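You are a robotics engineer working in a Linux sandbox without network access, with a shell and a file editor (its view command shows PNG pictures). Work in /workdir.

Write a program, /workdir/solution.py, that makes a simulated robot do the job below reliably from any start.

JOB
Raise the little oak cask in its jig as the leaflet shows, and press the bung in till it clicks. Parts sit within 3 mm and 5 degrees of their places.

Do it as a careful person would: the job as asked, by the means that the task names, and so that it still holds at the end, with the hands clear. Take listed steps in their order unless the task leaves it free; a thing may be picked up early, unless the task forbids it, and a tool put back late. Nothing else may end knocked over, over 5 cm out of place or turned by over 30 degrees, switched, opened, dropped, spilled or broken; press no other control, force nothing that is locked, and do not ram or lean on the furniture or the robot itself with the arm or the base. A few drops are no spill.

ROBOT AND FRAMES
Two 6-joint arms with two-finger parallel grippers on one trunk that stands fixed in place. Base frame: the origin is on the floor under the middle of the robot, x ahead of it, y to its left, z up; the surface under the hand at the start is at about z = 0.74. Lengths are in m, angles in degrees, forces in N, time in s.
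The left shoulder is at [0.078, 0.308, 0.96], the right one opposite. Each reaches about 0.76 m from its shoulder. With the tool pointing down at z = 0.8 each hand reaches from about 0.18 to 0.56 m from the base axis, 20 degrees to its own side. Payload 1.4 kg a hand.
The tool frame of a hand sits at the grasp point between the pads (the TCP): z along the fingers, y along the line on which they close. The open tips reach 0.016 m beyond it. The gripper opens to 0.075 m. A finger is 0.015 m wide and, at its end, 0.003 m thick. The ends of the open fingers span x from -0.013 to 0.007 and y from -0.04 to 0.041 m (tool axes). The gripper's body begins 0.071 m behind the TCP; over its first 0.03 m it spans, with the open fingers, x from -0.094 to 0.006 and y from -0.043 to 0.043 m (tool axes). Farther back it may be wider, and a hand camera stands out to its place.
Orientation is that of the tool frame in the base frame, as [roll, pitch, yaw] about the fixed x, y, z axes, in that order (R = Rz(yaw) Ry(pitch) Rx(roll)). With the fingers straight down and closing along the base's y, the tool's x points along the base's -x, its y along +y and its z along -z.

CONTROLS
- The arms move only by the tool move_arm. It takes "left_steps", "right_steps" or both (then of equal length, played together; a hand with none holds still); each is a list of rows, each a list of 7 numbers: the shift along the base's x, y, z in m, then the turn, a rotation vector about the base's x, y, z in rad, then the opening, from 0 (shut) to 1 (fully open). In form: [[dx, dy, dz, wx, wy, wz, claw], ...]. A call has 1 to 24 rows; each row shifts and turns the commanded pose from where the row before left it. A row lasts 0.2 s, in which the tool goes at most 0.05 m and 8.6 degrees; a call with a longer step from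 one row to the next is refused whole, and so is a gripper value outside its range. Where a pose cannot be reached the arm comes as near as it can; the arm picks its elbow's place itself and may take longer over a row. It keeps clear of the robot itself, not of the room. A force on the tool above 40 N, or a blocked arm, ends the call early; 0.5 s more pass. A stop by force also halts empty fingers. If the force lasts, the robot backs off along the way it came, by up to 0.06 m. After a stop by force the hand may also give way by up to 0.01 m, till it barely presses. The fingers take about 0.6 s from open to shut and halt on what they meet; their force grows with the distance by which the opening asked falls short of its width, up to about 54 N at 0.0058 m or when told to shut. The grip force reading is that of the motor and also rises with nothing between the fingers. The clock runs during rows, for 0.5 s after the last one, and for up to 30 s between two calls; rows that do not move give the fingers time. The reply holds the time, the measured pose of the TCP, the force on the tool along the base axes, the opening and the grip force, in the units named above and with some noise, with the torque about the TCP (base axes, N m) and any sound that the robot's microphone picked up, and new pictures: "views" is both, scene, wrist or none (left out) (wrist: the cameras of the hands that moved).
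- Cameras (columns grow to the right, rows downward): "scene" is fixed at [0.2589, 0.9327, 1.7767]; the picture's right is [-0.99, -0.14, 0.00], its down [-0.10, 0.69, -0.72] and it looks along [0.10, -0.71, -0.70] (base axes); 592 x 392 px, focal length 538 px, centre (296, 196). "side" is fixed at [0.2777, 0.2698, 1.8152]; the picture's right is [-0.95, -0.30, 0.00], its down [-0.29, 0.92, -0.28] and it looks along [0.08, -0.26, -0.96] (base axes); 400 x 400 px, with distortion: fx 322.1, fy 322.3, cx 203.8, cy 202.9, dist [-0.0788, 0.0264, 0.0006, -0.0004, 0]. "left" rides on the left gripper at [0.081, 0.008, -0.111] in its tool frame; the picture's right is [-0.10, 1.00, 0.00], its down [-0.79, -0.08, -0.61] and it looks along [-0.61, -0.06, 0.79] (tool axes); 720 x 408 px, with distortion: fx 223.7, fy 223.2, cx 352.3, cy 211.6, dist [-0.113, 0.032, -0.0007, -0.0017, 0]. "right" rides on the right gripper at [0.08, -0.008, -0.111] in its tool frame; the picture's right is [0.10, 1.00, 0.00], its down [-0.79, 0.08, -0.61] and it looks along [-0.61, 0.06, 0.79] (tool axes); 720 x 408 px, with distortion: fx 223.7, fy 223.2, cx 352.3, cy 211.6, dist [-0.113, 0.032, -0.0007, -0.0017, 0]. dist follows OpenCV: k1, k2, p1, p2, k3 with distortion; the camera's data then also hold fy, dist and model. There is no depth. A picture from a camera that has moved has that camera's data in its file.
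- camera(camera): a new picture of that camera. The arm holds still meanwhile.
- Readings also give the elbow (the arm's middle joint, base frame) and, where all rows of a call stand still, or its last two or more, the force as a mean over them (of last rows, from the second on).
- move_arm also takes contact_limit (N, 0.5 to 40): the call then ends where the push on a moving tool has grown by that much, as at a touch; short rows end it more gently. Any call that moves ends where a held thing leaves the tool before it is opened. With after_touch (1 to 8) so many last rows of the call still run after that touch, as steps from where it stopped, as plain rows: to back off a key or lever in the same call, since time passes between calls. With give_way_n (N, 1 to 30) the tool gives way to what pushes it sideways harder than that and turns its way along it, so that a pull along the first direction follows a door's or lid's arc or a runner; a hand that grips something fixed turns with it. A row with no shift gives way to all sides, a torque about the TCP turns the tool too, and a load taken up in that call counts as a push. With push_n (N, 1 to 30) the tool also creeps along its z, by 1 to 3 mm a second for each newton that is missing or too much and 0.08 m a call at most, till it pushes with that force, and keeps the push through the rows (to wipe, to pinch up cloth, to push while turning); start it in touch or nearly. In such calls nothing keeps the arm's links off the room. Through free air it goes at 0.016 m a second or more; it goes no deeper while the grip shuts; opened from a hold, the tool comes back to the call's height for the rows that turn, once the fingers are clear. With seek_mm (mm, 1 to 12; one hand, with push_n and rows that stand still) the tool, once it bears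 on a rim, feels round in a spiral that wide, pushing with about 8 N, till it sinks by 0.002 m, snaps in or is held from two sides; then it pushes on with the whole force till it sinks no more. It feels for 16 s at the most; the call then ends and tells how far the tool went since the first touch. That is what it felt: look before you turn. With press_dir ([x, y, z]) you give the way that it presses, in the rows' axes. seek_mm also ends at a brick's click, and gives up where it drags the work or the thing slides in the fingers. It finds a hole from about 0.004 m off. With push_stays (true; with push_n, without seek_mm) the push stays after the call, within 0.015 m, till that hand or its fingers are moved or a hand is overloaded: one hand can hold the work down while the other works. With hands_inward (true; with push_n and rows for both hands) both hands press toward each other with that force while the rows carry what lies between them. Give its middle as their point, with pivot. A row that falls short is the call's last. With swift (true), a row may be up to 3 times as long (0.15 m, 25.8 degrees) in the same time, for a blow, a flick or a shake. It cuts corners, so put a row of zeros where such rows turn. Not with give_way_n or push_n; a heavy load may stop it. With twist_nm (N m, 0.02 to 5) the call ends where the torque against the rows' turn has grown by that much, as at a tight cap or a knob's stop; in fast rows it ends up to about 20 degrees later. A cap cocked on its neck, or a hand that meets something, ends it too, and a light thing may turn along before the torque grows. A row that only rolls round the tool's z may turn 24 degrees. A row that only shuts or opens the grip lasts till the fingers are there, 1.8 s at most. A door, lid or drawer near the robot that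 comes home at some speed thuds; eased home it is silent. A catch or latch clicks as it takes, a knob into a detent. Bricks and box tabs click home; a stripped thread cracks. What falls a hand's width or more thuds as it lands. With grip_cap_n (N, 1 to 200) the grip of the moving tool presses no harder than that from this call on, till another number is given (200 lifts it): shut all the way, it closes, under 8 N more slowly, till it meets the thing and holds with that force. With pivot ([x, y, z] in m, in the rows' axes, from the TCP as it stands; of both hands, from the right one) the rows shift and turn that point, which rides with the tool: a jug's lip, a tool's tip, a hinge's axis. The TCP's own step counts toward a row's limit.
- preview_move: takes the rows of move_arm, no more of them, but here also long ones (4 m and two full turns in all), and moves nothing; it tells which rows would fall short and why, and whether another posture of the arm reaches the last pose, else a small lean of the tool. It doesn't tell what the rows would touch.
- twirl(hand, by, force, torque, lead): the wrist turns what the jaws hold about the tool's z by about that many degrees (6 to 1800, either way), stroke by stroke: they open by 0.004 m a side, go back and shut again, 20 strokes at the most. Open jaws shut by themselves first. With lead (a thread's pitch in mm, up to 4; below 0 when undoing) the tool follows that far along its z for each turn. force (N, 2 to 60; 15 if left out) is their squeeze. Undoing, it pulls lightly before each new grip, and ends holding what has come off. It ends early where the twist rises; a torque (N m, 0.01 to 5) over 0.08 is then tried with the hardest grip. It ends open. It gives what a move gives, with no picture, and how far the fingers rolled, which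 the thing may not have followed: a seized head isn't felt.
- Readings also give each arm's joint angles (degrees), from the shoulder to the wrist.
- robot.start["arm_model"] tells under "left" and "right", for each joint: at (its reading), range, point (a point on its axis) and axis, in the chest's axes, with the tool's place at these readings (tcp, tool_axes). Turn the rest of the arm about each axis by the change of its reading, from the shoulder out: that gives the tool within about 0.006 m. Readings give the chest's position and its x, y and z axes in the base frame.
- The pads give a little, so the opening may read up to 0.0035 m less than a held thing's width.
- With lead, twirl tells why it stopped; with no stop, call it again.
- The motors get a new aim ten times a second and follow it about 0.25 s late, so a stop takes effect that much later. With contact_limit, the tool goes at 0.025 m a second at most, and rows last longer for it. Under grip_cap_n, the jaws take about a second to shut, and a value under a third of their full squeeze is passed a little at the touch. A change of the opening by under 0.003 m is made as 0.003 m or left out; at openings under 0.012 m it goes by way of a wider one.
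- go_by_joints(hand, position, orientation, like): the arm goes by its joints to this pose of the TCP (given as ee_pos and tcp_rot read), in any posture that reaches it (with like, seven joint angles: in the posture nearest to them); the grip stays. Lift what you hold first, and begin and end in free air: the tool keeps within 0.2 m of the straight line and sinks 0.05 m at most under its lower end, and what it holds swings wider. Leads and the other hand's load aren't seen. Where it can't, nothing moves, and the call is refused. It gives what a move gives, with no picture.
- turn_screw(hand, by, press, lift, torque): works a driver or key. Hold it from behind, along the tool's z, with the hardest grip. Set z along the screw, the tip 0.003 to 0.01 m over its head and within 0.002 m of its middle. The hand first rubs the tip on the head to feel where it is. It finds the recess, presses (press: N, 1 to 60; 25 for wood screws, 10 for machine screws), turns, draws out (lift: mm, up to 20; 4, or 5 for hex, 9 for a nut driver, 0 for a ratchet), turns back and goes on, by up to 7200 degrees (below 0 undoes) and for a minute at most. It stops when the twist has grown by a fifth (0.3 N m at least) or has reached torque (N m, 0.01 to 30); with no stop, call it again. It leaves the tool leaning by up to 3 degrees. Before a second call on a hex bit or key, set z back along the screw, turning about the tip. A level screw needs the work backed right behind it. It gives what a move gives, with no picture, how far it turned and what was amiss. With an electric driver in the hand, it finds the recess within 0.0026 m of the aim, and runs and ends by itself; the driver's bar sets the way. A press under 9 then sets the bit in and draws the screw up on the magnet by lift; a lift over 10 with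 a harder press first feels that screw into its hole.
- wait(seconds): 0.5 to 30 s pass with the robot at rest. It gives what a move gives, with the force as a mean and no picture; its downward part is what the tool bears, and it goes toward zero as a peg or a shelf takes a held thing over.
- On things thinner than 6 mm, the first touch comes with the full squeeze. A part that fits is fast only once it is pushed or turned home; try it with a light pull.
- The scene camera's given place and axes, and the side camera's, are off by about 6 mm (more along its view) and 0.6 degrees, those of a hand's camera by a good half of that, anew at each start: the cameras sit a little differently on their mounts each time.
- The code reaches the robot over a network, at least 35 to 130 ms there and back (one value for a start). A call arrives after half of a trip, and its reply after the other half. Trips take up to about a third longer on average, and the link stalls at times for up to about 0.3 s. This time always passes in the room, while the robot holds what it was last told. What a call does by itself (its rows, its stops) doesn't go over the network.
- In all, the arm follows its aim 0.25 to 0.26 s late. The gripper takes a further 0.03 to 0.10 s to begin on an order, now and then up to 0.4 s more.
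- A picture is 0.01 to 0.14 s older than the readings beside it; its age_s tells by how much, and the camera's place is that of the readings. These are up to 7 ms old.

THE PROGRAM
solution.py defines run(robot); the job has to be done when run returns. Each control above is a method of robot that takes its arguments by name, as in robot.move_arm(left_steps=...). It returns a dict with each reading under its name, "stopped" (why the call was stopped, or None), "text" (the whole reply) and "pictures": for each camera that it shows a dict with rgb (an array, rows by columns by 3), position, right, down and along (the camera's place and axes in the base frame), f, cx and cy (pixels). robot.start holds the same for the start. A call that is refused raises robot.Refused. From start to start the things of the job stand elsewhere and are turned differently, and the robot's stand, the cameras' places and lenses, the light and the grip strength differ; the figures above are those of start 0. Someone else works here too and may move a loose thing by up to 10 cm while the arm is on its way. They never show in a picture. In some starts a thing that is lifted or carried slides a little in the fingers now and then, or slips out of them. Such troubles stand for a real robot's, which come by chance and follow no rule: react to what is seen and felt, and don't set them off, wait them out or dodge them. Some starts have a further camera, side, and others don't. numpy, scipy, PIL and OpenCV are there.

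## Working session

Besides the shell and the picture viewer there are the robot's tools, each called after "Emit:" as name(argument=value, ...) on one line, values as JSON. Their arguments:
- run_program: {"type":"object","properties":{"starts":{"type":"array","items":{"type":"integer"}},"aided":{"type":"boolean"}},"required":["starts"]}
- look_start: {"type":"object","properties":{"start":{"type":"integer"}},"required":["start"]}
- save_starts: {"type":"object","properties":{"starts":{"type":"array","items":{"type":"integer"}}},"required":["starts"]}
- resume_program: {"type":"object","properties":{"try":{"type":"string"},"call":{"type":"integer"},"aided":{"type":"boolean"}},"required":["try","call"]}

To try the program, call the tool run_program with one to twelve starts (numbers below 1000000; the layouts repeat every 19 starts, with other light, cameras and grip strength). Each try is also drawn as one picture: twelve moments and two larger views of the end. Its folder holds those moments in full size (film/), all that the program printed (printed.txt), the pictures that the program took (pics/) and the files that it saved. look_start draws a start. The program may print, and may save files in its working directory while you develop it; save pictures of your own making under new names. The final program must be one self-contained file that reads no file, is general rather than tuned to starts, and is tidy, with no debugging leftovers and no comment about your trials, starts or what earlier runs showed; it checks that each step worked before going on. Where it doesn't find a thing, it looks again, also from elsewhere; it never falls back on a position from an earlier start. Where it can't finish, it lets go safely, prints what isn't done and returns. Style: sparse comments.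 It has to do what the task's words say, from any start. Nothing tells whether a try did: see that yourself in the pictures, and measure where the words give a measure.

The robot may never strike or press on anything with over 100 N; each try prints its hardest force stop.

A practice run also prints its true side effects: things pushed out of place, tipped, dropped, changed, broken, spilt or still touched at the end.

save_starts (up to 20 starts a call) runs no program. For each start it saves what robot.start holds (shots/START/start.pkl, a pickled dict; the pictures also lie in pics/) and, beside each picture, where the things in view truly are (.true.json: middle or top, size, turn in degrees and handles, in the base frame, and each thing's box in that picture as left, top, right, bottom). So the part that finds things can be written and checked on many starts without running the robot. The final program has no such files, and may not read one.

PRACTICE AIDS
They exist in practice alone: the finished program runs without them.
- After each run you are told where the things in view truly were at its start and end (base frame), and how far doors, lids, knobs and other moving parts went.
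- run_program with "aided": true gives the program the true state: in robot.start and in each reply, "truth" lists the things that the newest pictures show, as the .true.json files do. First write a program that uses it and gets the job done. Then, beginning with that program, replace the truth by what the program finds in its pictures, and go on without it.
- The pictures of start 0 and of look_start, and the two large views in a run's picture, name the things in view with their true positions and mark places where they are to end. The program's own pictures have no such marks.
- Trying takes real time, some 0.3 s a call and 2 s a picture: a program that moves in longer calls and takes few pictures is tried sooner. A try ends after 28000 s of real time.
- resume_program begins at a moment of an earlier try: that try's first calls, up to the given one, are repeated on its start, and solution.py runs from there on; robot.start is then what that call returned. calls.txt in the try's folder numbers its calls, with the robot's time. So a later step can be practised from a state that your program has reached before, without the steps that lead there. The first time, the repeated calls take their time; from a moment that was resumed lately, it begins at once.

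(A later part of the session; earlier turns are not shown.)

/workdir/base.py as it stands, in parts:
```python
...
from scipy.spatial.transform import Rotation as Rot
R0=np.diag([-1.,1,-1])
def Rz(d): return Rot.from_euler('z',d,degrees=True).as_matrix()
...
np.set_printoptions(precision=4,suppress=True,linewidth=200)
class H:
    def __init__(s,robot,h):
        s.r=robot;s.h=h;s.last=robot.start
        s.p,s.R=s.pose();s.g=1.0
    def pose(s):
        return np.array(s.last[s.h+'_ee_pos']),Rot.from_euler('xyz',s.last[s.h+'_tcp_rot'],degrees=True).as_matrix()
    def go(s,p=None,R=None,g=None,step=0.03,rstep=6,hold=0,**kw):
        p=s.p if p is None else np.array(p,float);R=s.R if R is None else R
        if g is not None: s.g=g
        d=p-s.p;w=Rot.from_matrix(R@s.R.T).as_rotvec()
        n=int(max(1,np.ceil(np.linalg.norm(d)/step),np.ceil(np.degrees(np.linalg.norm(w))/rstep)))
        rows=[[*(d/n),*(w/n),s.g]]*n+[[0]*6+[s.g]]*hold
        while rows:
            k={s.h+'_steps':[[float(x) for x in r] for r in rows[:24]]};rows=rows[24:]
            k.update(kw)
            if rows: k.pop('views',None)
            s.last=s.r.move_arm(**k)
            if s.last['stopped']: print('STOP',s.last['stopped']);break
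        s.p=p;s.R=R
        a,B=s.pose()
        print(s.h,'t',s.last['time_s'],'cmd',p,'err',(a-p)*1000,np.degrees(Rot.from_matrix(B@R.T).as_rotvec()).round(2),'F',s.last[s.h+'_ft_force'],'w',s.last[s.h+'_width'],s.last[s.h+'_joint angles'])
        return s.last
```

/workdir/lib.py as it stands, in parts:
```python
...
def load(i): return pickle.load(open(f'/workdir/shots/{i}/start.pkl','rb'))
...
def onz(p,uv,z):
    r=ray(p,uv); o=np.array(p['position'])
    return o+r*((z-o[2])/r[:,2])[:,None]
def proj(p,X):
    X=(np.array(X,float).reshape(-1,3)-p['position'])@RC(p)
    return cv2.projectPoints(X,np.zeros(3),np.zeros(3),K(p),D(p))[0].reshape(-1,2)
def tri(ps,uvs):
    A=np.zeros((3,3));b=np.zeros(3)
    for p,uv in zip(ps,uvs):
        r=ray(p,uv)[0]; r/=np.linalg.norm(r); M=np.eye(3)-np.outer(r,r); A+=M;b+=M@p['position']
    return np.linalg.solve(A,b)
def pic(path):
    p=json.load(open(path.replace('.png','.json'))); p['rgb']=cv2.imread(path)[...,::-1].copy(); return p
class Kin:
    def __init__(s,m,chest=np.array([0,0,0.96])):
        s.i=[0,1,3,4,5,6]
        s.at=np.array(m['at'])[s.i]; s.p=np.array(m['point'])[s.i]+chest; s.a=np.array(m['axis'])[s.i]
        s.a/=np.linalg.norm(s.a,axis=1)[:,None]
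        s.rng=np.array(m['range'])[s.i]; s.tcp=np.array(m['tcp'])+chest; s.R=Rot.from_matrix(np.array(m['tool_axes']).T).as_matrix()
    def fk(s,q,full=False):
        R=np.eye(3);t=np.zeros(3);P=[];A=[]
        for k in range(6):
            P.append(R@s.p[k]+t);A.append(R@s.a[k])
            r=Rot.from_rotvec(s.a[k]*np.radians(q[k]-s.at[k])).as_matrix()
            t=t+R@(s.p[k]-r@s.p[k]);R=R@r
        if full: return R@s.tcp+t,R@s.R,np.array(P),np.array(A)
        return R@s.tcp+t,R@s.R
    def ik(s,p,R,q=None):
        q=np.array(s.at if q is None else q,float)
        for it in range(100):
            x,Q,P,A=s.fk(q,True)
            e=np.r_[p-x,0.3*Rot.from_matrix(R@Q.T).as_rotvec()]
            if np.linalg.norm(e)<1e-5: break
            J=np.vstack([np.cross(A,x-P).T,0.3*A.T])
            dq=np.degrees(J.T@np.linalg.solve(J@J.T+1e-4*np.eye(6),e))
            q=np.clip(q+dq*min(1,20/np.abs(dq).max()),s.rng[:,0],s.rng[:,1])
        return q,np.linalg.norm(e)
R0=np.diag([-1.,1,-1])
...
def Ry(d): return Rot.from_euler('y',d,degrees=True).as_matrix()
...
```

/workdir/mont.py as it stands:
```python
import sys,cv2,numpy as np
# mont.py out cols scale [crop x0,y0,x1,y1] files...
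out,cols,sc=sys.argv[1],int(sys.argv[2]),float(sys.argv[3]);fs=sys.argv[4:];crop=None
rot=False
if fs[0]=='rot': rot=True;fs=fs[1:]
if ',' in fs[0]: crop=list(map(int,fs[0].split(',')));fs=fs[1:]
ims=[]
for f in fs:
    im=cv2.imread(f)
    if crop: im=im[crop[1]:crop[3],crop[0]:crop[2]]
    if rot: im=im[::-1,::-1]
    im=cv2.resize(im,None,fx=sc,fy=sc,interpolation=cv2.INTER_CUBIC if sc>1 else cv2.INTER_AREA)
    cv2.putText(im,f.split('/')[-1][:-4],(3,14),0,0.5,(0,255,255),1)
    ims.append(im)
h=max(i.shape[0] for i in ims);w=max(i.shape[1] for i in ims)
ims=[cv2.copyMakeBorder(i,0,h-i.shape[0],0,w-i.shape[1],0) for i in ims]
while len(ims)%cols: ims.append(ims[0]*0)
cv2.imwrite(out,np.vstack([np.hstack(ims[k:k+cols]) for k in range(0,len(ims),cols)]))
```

View /workdir/v/a.png

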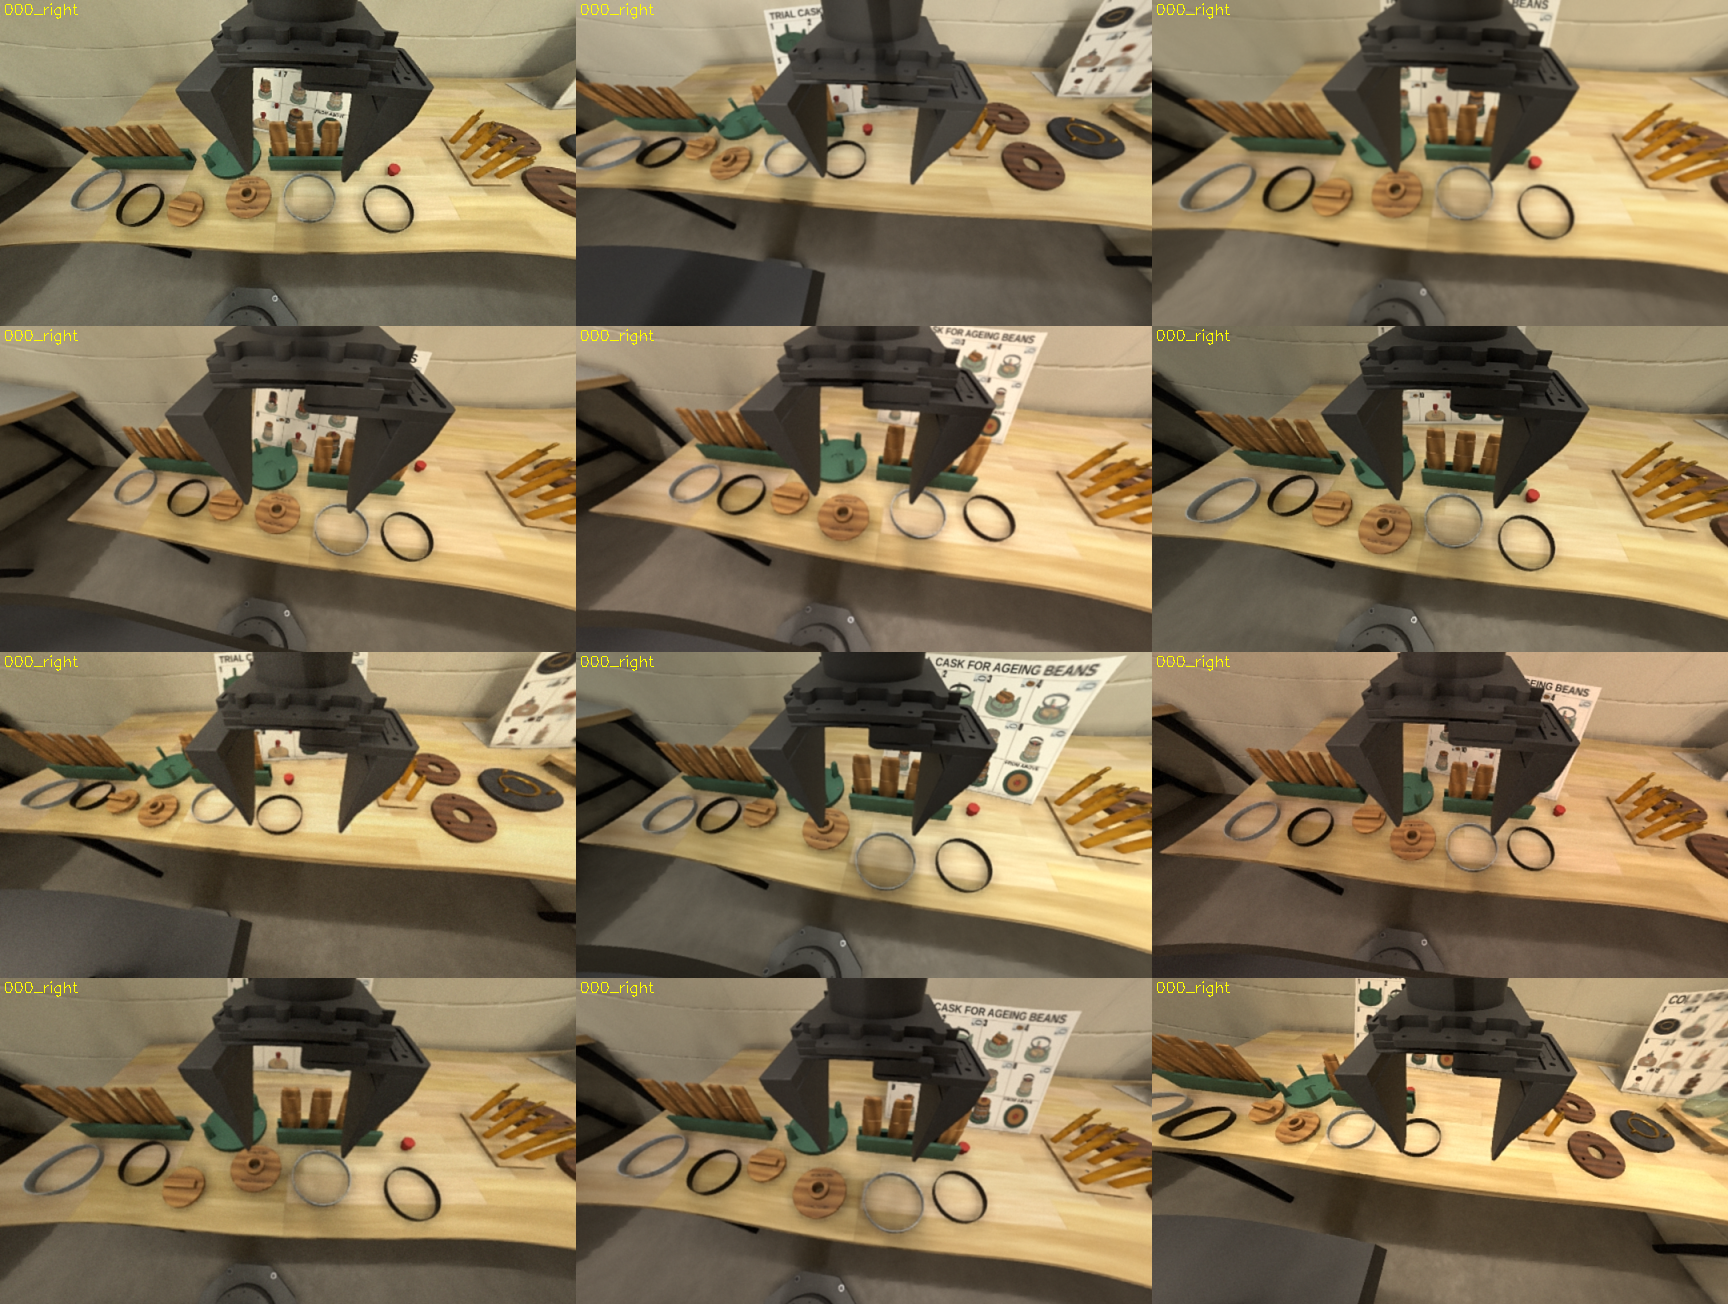

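```bash
cd /workdir; python3 mont.py v/a.png 2 1.6 shots/7/pics/000_scene.png shots/7/pics/000_side.png
```

```text
(no output)
```

View /workdir/v/a.png

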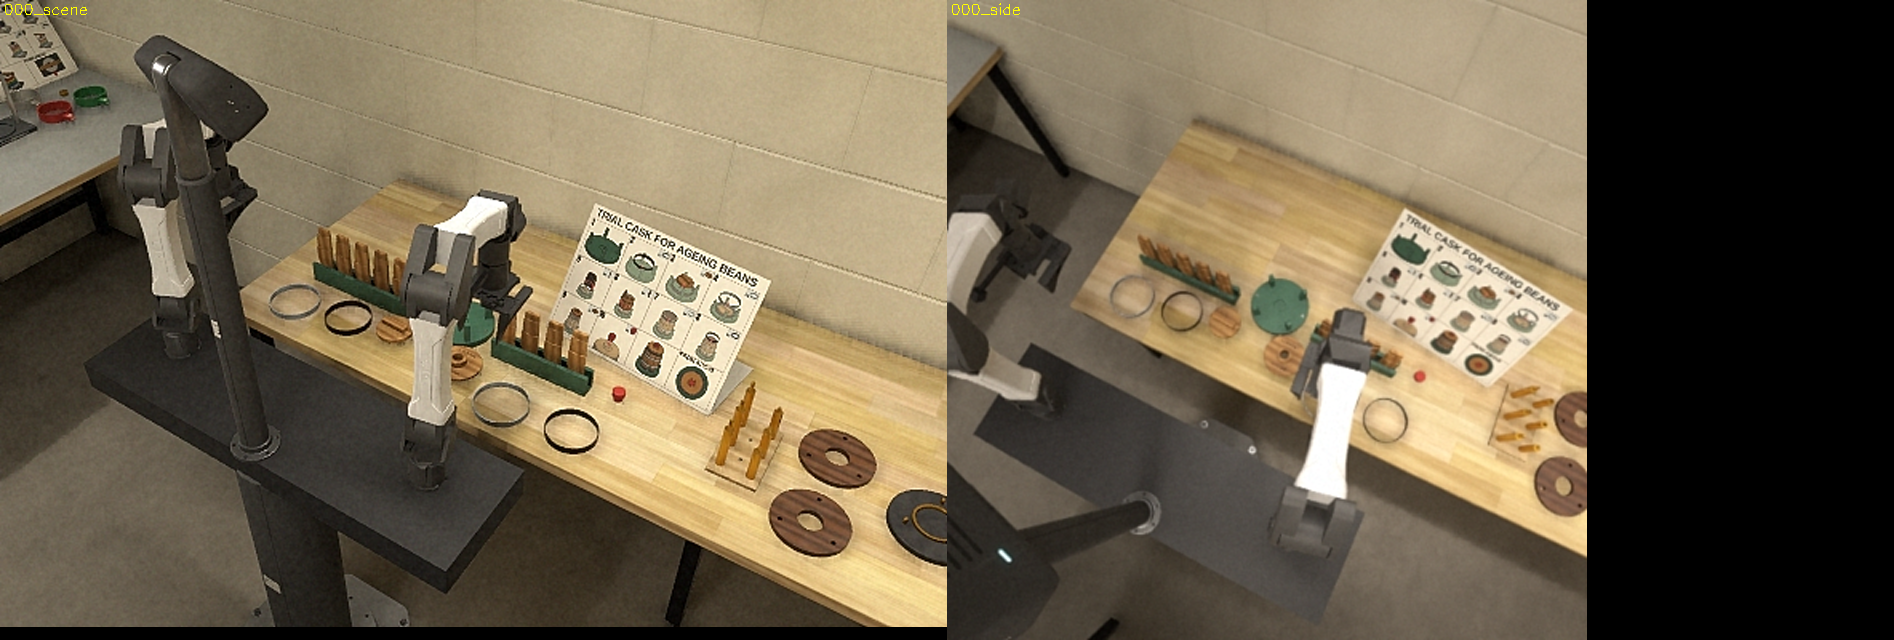

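```bash
cd /workdir; python3 -c "
from lib import *
np.set_printoptions(precision=3,suppress=True)
s=load(7);a=s['pictures']['scene'];b=s['pictures']['side']
f=lambda x,y:(x/1.6,y/1.6); g=lambda x,y:((x-947)/1.6,y/1.6)
for u,v in [((596,204),(1404,208)),((771,280),(1574,308)),((710,412),(1487,384))]:
    print(tri([a,b],[f(*u),g(*v)]))
print(onz(b,[g(1352,298),g(1487,384)],0.745))
k=Kin(s['arm_model']['right'])
for z in [0.85,0.9,0.95,1.0,1.05]:
  for t in [0,10,20,30,45,60]:
    best=0
    for x in np.arange(0.45,0.85,0.01):
        q,e=k.ik(np.array([x,-0.3,z]),Ry(-t)@R0,[0,40,60,50,90,0])
        if e<1e-4: best=x
    print((z,t,round(best,2)),end=' ')
  print()
" | sed 's/np.float64//g'
```

```text
[ 0.788 -0.234  1.018]
[ 0.725 -0.647  1.019]
[ 0.585 -0.621  0.758]
[[ 0.653 -0.213  0.745]
 [ 0.59  -0.625  0.745]]
(0.85, 0, (0.53)) (0.85, 10, (0.57)) (0.85, 20, (0.62)) (0.85, 30, (0.66)) (0.85, 45, (0.72)) (0.85, 60, (0.78)) 
(0.9, 0, (0.51)) (0.9, 10, (0.56)) (0.9, 20, (0.6)) (0.9, 30, (0.64)) (0.9, 45, (0.71)) (0.9, 60, (0.77)) 
(0.95, 0, (0.47)) (0.95, 10, (0.53)) (0.95, 20, (0.58)) (0.95, 30, (0.62)) (0.95, 45, (0.69)) (0.95, 60, (0.76)) 
(1.0, 0, 0) (1.0, 10, (0.49)) (1.0, 20, (0.55)) (1.0, 30, (0.6)) (1.0, 45, (0.67)) (1.0, 60, (0.74)) 
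(1.05, 0, 0) (1.05, 10, 0) (1.05, 20, (0.5)) (1.05, 30, (0.56)) (1.05, 45, (0.64)) (1.05, 60, (0.71)) 
```

```bash
cd /workdir; python3 - <<'E'
s=open('lib.py').read()
kin=s[s.index('class Kin'):s.index('R0=np.diag')]
b=open('base.py').read()
b=b.replace('class H:',kin+'class H:').replace("s.g=1.0\n","s.g=1.0;s.k=Kin(robot.start['arm_model'][h])\n")
b=b.replace("        if g is not None: s.g=g\n","        if g is not None: s.g=g\n        q,e=s.k.ik(p,R,np.array(s.last[s.h+'_joint angles'])[s.k.i])\n        if e>1e-3: print('UNREACH',p,q,e);return None\n")
open('base.py','w').write(b)
E
cat base.py > solution.py; cat >> solution.py <<'E'
def run(robot):
    r=H(robot,'right')
    a=np.array([0.653,-0.213,0.745]);b=np.array([0.59,-0.625,0.745])
    u=(b-a)/np.linalg.norm(b-a);back=np.array([-u[1],u[0],0])
    yaw=np.degrees(np.arctan2(back[1],back[0]))
    up=back*0.45+np.array([0,0,.893]);n=-back*.893+np.array([0,0,.45])
    R=Rz(yaw)@Ry(-62)@R0
    r.go([0.45,-0.25,1.08],Rz(yaw)@Ry(-40)@R0,g=1)
    ws=[0.055,0.157,0.26,0.362]
    for w in ws: r.go(a+u*w+up*0.30+n*0.045,R,views='wrist')
    for w in ws[::-1]: r.go(a+u*w+up*0.23+n*0.04,Rz(yaw)@Ry(-56)@R0,views='wrist')
    for w in ws: r.go(a+u*w+up*0.17+n*0.04,Rz(yaw)@Ry(-40)@R0,views='wrist')
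    r.go(a+u*0.362+up*0.10+n*0.04,Rz(yaw)@Ry(-30)@R0,views='wrist')
    r.go([0.55,-0.5,0.98],Rz(0)@Ry(-25)@R0)
    r.go([0.52,-0.08,0.97],Rz(20)@Ry(-25)@R0,views='wrist')
    r.go([0.57,-0.04,0.86],Rz(25)@Ry(-25)@R0,views='wrist')
    r.go([0.58,-0.04,0.80],Rz(25)@Ry(-35)@R0,views='wrist')
    r.go([0.58,-0.04,0.86],Rz(0)@Ry(-45)@R0,views='wrist')
    r.go([0.58,-0.04,0.92],Rz(0)@Ry(-45)@R0,views='wrist')
    r.go([0.55,-0.10,0.93],Rz(-20)@Ry(-25)@R0,views='wrist')
    r.go([0.52,-0.192,0.93],Rz(0)@Ry(-15)@R0,views='wrist')
    r.go([0.56,-0.192,0.93],Rz(0)@Ry(-45)@R0,views='wrist')
    r.go([0.51,-0.26,0.92],Rz(-80)@Ry(-15)@R0,views='wrist')
    r.go([0.508,-0.35,0.93],Rz(0)@Ry(-10)@R0,views='wrist')
    r.go([0.508,-0.35,0.92],Rz(80)@Ry(-20)@R0,views='wrist')
    r.go([0.50,-0.40,0.92],Rz(80)@Ry(-30)@R0,views='wrist')
    r.go([0.45,-0.40,0.93],Rz(0)@Ry(-10)@R0)
    r.go([0.44,-0.42,0.80],Rz(0)@Ry(-20)@R0,views='wrist')
    r.go([0.43,-0.26,0.80],Rz(0)@Ry(-20)@R0,views='wrist')
    r.go([0.46,-0.1,0.82],Rz(10)@Ry(-20)@R0,views='wrist')
    r.go([0.46,0.0,0.82],Rz(30)@Ry(-20)@R0,views='wrist')
    r.go([0.40,-0.1,0.98],Rz(0)@Ry(-20)@R0)
E
```

```text
(no output)
```

Emit:
run_program(starts=[7], aided=true)

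```text
start 7: the program ran to its end; ended at 56 s after 28 calls; force stops 0; side effects: none; picture: runs/004_start7/film.png
truly, at the start (base frame, m): small hoop middle [0.416, 0.178, 0.748], turned -89.0 degrees; large hoop middle [0.373, -0.261, 0.747], turned -90.0 degrees; large hoop middle [0.395, 0.323, 0.747], turned -90.0 degrees; small hoop middle [0.385, -0.417, 0.748], turned -70.0 degrees; cask bottom middle [0.437, 0.06, 0.757], turned -94.0 degrees; oak stave middle [0.508, 0.092, 0.818], turned -90.0 degrees; oak stave middle [0.508, 0.148, 0.818], turned -90.0 degrees; oak stave middle [0.508, 0.204, 0.818], turned -90.0 degrees; oak stave middle [0.508, 0.26, 0.818], turned -90.0 degrees; oak stave middle [0.508, 0.316, 0.818], turned -90.0 degrees; oak stave middle [0.508, -0.192, 0.818], turned -90.0 degrees; oak stave middle [0.508, -0.248, 0.818], turned -90.0 degrees; oak stave middle [0.508, -0.304, 0.818], turned -90.0 degrees; oak stave middle [0.508, -0.36, 0.818], turned -90.0 degrees; cask head middle [0.424, -0.12, 0.754], turned -90.0 degrees; bung middle [0.523, -0.454, 0.754], turned -72.0 degrees
truly, at the end (base frame, m): small hoop middle [0.416, 0.178, 0.748], turned -89.0 degrees; large hoop middle [0.373, -0.261, 0.747], turned -90.0 degrees; large hoop middle [0.395, 0.323, 0.747], turned -90.0 degrees; small hoop middle [0.385, -0.417, 0.748], turned -70.0 degrees; cask bottom middle [0.437, 0.06, 0.757], turned -94.0 degrees; oak stave middle [0.508, 0.092, 0.818], turned -90.0 degrees; oak stave middle [0.508, 0.148, 0.818], turned -90.0 degrees; oak stave middle [0.508, 0.204, 0.818], turned -90.0 degrees; oak stave middle [0.508, 0.26, 0.818], turned -90.0 degrees; oak stave middle [0.508,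 0.316, 0.818], turned -90.0 degrees; oak stave middle [0.533, -0.101, 0.774], turned -24.0 degrees; oak stave middle [0.511, -0.191, 0.806], turned -81.0 degrees; oak stave middle [0.512, -0.257, 0.809], turned -80.0 degrees; oak stave middle [0.512, -0.313, 0.809], turned -82.0 degrees; cask head middle [0.424, -0.12, 0.754], turned -90.0 degrees; bung middle [0.523, -0.454, 0.754], turned -72.0 degrees
.57 -0.04  0.86] err [ 1.  -5.1  6. ] [-0.08 -0.26 -1.38] F [-6.2, -3.7, -2.0] w 0.075 [26.7, 64.3, 0.0, 33.1, 57.5, 91.5, 2.8]
right t 23.5 cmd [ 0.58 -0.04  0.8 ] err [-20.5 -11.7   6.7] [-3.01  5.77 -1.21] F [-3.7, 1.0, 10.2] w 0.0748 [26.7, 56.1, 0.0, 63.4, 32.0, 91.7, 2.4]
right t 25.2 cmd [ 0.58 -0.04  0.86] err [ -1.3  -0.1 -12.8] [-0.56  2.09  2.31] F [4.4, 3.6, -0.7] w 0.075 [30.5, 49.5, 0.0, 71.7, 19.7, 109.1, 21.2]
right t 26.5 cmd [ 0.58 -0.04  0.92] err [  2.7  -0.4 -16.5] [0.28 0.4  0.48] F [0.9, -0.4, -0.8] w 0.075 [30.5, 45.9, 0.0, 65.7, 27.7, 110.4, 22.5]
right t 28.2 cmd [ 0.55 -0.1   0.93] err [12.7  5.1 10.4] [ 0.04 -3.84  1.18] F [-4.4, -2.7, -1.2] w 0.075 [24.9, 56.2, 0.0, 31.6, 69.9, 108.4, 40.3]
right t 29.6 cmd [ 0.52  -0.192  0.93 ] err [ -0.1   0.1 -11. ] [-1.32  1.43 -2.95] F [6.4, 1.6, 0.8] w 0.075 [13.6, 45.7, 0.0, 53.8, 67.8, 95.1, 15.7]
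right t 31.5 cmd [ 0.56  -0.192  0.93 ] err [ -6.7  -2.5 -17. ] [ 0.24  4.4  -0.2 ] F [4.2, 0.5, -0.2] w 0.075 [14.1, 27.4, 0.0, 92.3, 20.5, 99.2, 11.1]
right t 35.1 cmd [ 0.51 -0.26  0.92] err [3.3 0.3 4.3] [-1.02 -1.57  2.18] F [-6.0, -1.2, -1.4] w 0.075 [5.6, 41.3, 0.0, 59.8, 75.6, 106.0, 83.1]
right t 38.7 cmd [ 0.508 -0.35   0.93 ] err [1.4 2.8 4.8] [-0.8  -1.19 -1.45] F [-6.2, 0.8, -2.3] w 0.075 [-5.6, 42.1, 0.0, 56.4, 70.3, 89.9, -4.2]
right t 42.1 cmd [ 0.508 -0.35   0.92 ] err [ 0.3  2.  -4.5] [-1.07  0.79 -2.  ] F [-4.1, 0.8, -1.6] w 0.075 [-7.6, 42.4, 0.0, 59.9, 76.7, 71.2, -85.4]
right t 43.2 cmd [ 0.5  -0.4   0.92] err [ 1.  -5.8  3.7] [-2.9  -0.26 -1.73] F [-6.1, 0.3, -2.3] w 0.075 [-18.1, 44.7, 0.0, 55.0, 82.8, 62.9, -97.2]
right t 46.8 cmd [ 0.45 -0.4   0.93] err [ 2.9 -0.2 -9.4] [0.98 0.61 1.37] F [3.9, -1.6, 1.1] w 0.075 [-14.1, 31.9, 0.0, 76.3, 63.1, 86.6, -15.1]
right t 48.5 cmd [ 0.44 -0.42  0.8 ] err [-6.3  2.6  5.9] [ 0.01  1.9  -0.8 ] F [0.7, 0.0, 1.1] w 0.075 [-17.8, 29.7, 0.0, 108.0, 24.9, 84.8, -16.3]
right t 50.3 cmd [ 0.43 -0.26  0.8 ] err [-2.7 -1.1 -7.3] [0.55 1.71 1.6 ] F [2.5, 0.4, -0.6] w 0.075 [5.9, 27.2, 0.0, 116.0, 18.5, 90.8, 4.3]
right t 52.2 cmd [ 0.46 -0.1   0.82] err [5.6 5.  6.6] [ 1.7  -1.52  0.94] F [-4.0, -2.3, 0.2] w 0.075 [27.0, 36.5, 0.0, 92.2, 29.9, 94.7, 15.5]
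right t 53.6 cmd [0.46 0.   0.82] err [5.3 1.9 7.7] [ 1.13 -1.66 -1.83] F [-4.6, -2.9, 0.1] w 0.075 [37.0, 47.5, 0.0, 72.7, 38.0, 93.2, 8.3]
right t 55.7 cmd [ 0.4  -0.1   0.98] err [ 6.3  8.7 -1.8] [ 0.95 -0.69  2.05] F [1.5, 1.0, 1.3] w 0.075 [32.0, 20.4, 0.0, 80.7, 60.4, 99.4, 28.6]
```

```bash
cd /workdir; P=runs/004_start7/pics; cut -c1-200 runs/004_start7/printed.txt | head -18; ls $P | grep png | tr '\n' ' '; cat > rect.py <<'E'
from lib import *
import glob,sys
a=np.array([0.653,-0.213,0.745]);b=np.array([0.59,-0.625,0.745])
u=(b-a)/np.linalg.norm(b-a);back=np.array([-u[1],u[0],0]);up=back*0.45+np.array([0,0,.893])
fs=sorted(glob.glob('runs/004_start7/pics/*right.png'))[1:]
ws=[0.055,0.157,0.26,0.362]
cells=[(w,0.225) for w in ws]+[(w,0.135) for w in ws[::-1]]+[(w,0.05) for w in ws]
ims=[]
for f,(w,h) in zip(fs,cells):
    p=pic(f);g=np.mgrid[-.06:.06:470j,-.06:.06:470j]
    X=a+u*(w+g[1][...,None])+up*(h-g[0][...,None])
    uv=proj(p,X).reshape(470,470,2).astype('f4')
    ims.append(cv2.remap(p['rgb'],uv[...,0],uv[...,1],cv2.INTER_CUBIC)[...,::-1])
cv2.imwrite('v/a.png',np.vstack([np.hstack(ims[:4]),np.hstack(ims[4:8][::-1]),np.hstack(ims[8:])]))
E
python3 rect.py
```

```text
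right t 2.1 cmd [ 0.45 -0.25  1.08] err [ -8.7   2.1 -16.8] [-0.12  4.46  1.54] F [0.2, 0.2, -1.7] w 0.075 [10.9, 4.6, 0.0, 84.9, 56.4, 100.9, 14.4]
UNREACH [ 0.7384 -0.2817  1.0332] [  3.8591  61.9709  18.8121  37.4627 101.0367   5.9204] 0.004610079125047078
right t 5.0 cmd [ 0.723  -0.3825  1.0332] err [ 1.5059  0.2279 10.35  ] [ 0.08 -1.74 -0.89] F [-5.6, 0.3, -2.5] w 0.075 [-6.5, 53.5, 0.0, 33.4, 29.4, 92.7, 1.7]
right t 6.4 cmd [ 0.7074 -0.4843  1.0332] err [ 1.7749 -1.0556 15.55  ] [-0.51 -2.25 -1.57] F [-5.7, 1.4, -1.5] w 0.075 [-17.3, 58.2, 0.0, 23.8, 33.8, 83.8, -3.1]
UNREACH [ 0.692  -0.5852  1.0332] [-27.6579  60.3626  23.8     34.4725  73.4075  -9.0008] 0.021593810947881282
right t 8.1 cmd [ 0.6653 -0.5811  0.9684] err [ 0.0171 -1.3141 13.41  ] [-0.59 -1.22 -1.69] F [-5.7, 2.2, -1.0] w 0.075 [-27.9, 60.5, 0.0, 29.6, 33.9, 75.5, -10.0]
right t 9.6 cmd [ 0.6807 -0.4803  0.9684] err [ -2.0007   0.4579 -16.19  ] [0.59 1.73 1.59] F [7.0, -2.4, 1.4] w 0.075 [-18.1, 51.1, 0.0, 52.0, 23.3, 81.0, -6.2]
right t 11.0 cmd [ 0.6963 -0.3784  0.9684] err [ -0.5698   1.5414 -18.69  ] [0.23 2.09 1.61] F [5.2, -0.1, -0.4] w 0.075 [-6.8, 49.1, 0.0, 56.0, 20.9, 90.3, 0.1]
right t 12.5 cmd [ 0.7117 -0.2776  0.9684] err [ 3.8124  1.7134 19.41  ] [ 0.15 -3.05  1.52] F [-7.3, -1.3, -1.7] w 0.075 [4.0, 50.4, 0.0, 48.5, 22.6, 99.2, 6.3]
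right t 13.9 cmd [ 0.685  -0.2735  0.9148] err [ 4.2021 -0.4678 10.59  ] [-0.86 -2.2   0.23] F [-5.7, 0.3, -0.9] w 0.075 [4.0, 64.6, 0.0, 25.4, 48.5, 98.7, 9.0]
right t 15.4 cmd [ 0.6696 -0.3744  0.9148] err [ -5.08     0.4602 -19.71  ] [ 0.02  2.53 -1.42] F [8.2, -0.7, 1.9] w 0.075 [-6.5, 58.9, 0.0, 41.3, 42.4, 92.5, 2.6]
right t 16.9 cmd [ 0.654  -0.4762  0.9148] err [ 5.089  -2.7233 19.69  ] [-1.14 -2.85 -1.5 ] F [-7.0, 1.8, -1.5] w 0.075 [-17.4, 58.8, 0.0, 35.0, 43.4, 85.6, -5.7]
UNREACH [ 0.6386 -0.577   0.9148] [-27.6997  77.3818   2.      61.5215  77.9481 -14.6775] 0.016290612161288846
UNREACH [ 0.6075 -0.5722  0.8523] [-27.8163  78.809    9.0423  63.2009  80.582  -16.6753] 0.013565132170634714
UNREACH [ 0.55 -0.5   0.98] [-23.5086  59.2491  15.9243  81.3188  80.2986 -21.4779] 0.003252549712407139
right t 20.7 cmd [ 0.52 -0.08  0.97] err [4.  1.9 8.1] [ 1.32 -1.75  0.91] F [-5.6, -1.0, -2.2] w 0.075 [25.7, 42.4, 0.0, 48.3, 62.2, 91.7, 4.5]
right t 22.3 cmd [ 0.57 -0.04  0.86] err [ 1.  -5.1  6. ] [-0.08 -0.26 -1.38] F [-6.2, -3.7, -2.0] w 0.075 [26.7, 64.3, 0.0, 33.1, 57.5, 91.5, 2.8]
right t 23.5 cmd [ 0.58 -0.04  0.8 ] err [-20.5 -11.7   6.7] [-3.01  5.77 -1.21] F [-3.7, 1.0, 10.2] w 0.0748 [26.7, 56.1, 0.0, 63.4, 32.0, 91.7, 2.4]
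000_left.png 000_right.png 000_scene.png 000_side.png 002_right.png 003_right.png 005_right.png 006_right.png 007_right.png 008_right.png 010_right.png 011_right.png 012_right.png 013_right.png 015_right.png 016_right.png 017_right.png 018_right.png 020_right.png 021_right.png 022_right.png 023_right.png 025_right.png 026_right.png 028_right.png 030_right.png 032_right.png 033_right.png 034_right.png 
```

View /workdir/v/a.png

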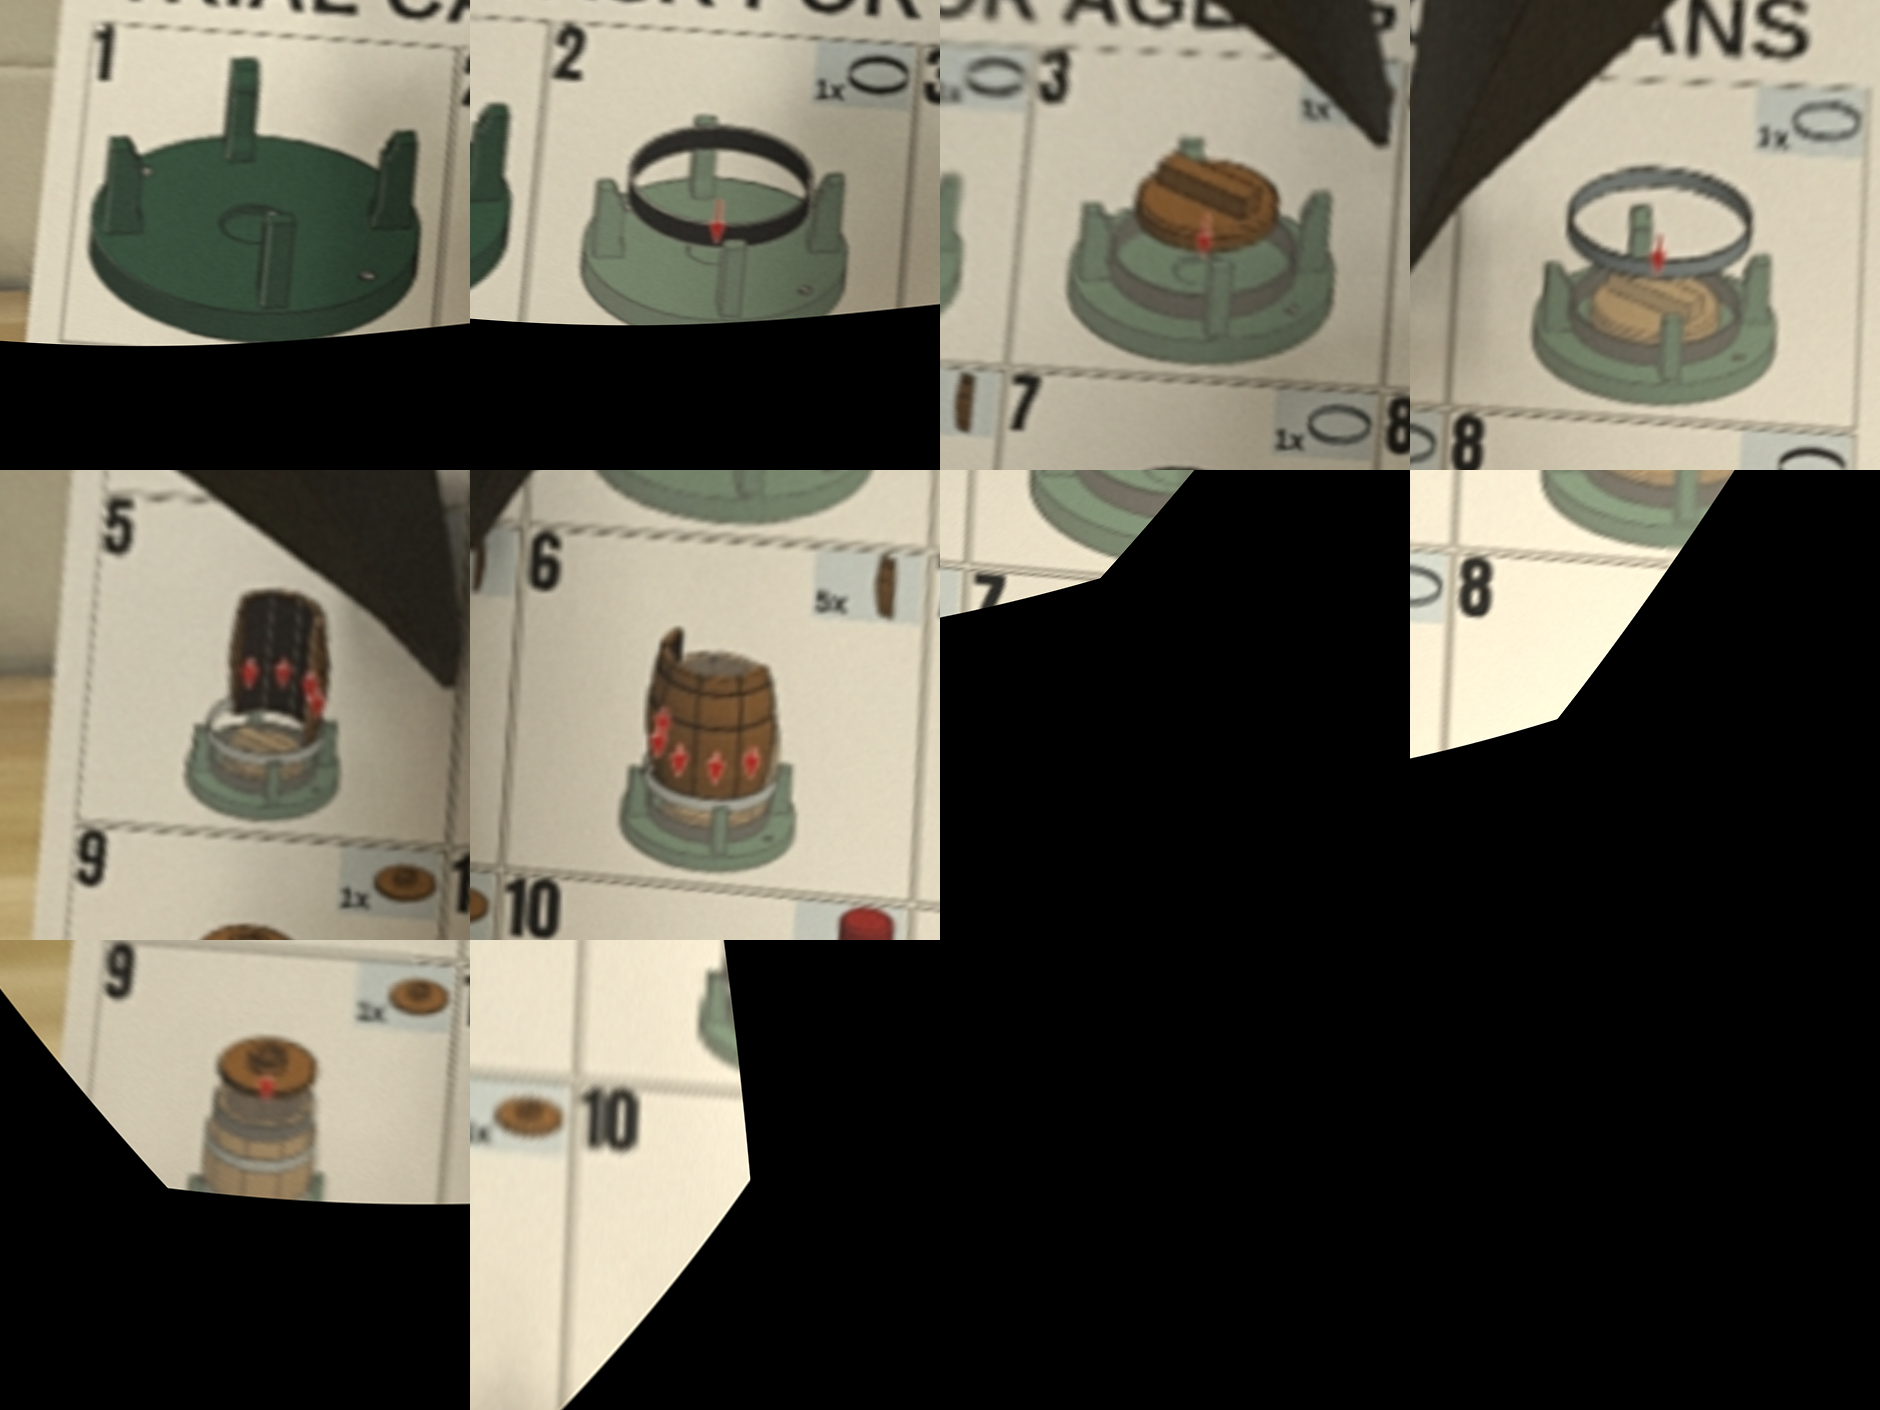

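```bash
cd /workdir; cat > rect.py <<'E'
from lib import *
import glob,sys
a=np.array([0.653,-0.213,0.745]);b=np.array([0.59,-0.625,0.745])
u=(b-a)/np.linalg.norm(b-a);back=np.array([-u[1],u[0],0]);up=back*0.45+np.array([0,0,.893])
ims=[]
for n,(w,h) in [('008',(.055,.135)),('010',(.055,.135)),('006',(.26,.135)),('005',(.362,.135)),('010',(.055,.045)),('011',(.157,.045)),('012',(.26,.045)),('012',(.362,.045))]:
    p=pic(f'runs/004_start7/pics/{n}_right.png');g=np.mgrid[-.05:.05:470j,-.055:.055:470j]
    X=a+u*(w+g[1][...,None])+up*(h-g[0][...,None])
    uv=proj(p,X).reshape(470,470,2).astype('f4')
    ims.append(cv2.remap(p['rgb'],uv[...,0],uv[...,1],cv2.INTER_CUBIC)[...,::-1])
cv2.imwrite('v/a.png',np.vstack([np.hstack(ims[:4]),np.hstack(ims[4:8])]))
E
python3 rect.py; P=runs/004_start7/pics; python3 mont.py v/b.png 2 1.25 rot $P/013_right.png $P/015_right.png $P/016_right.png $P/017_right.png $P/022_right.png $P/023_right.png
```

```text
(no output)
```

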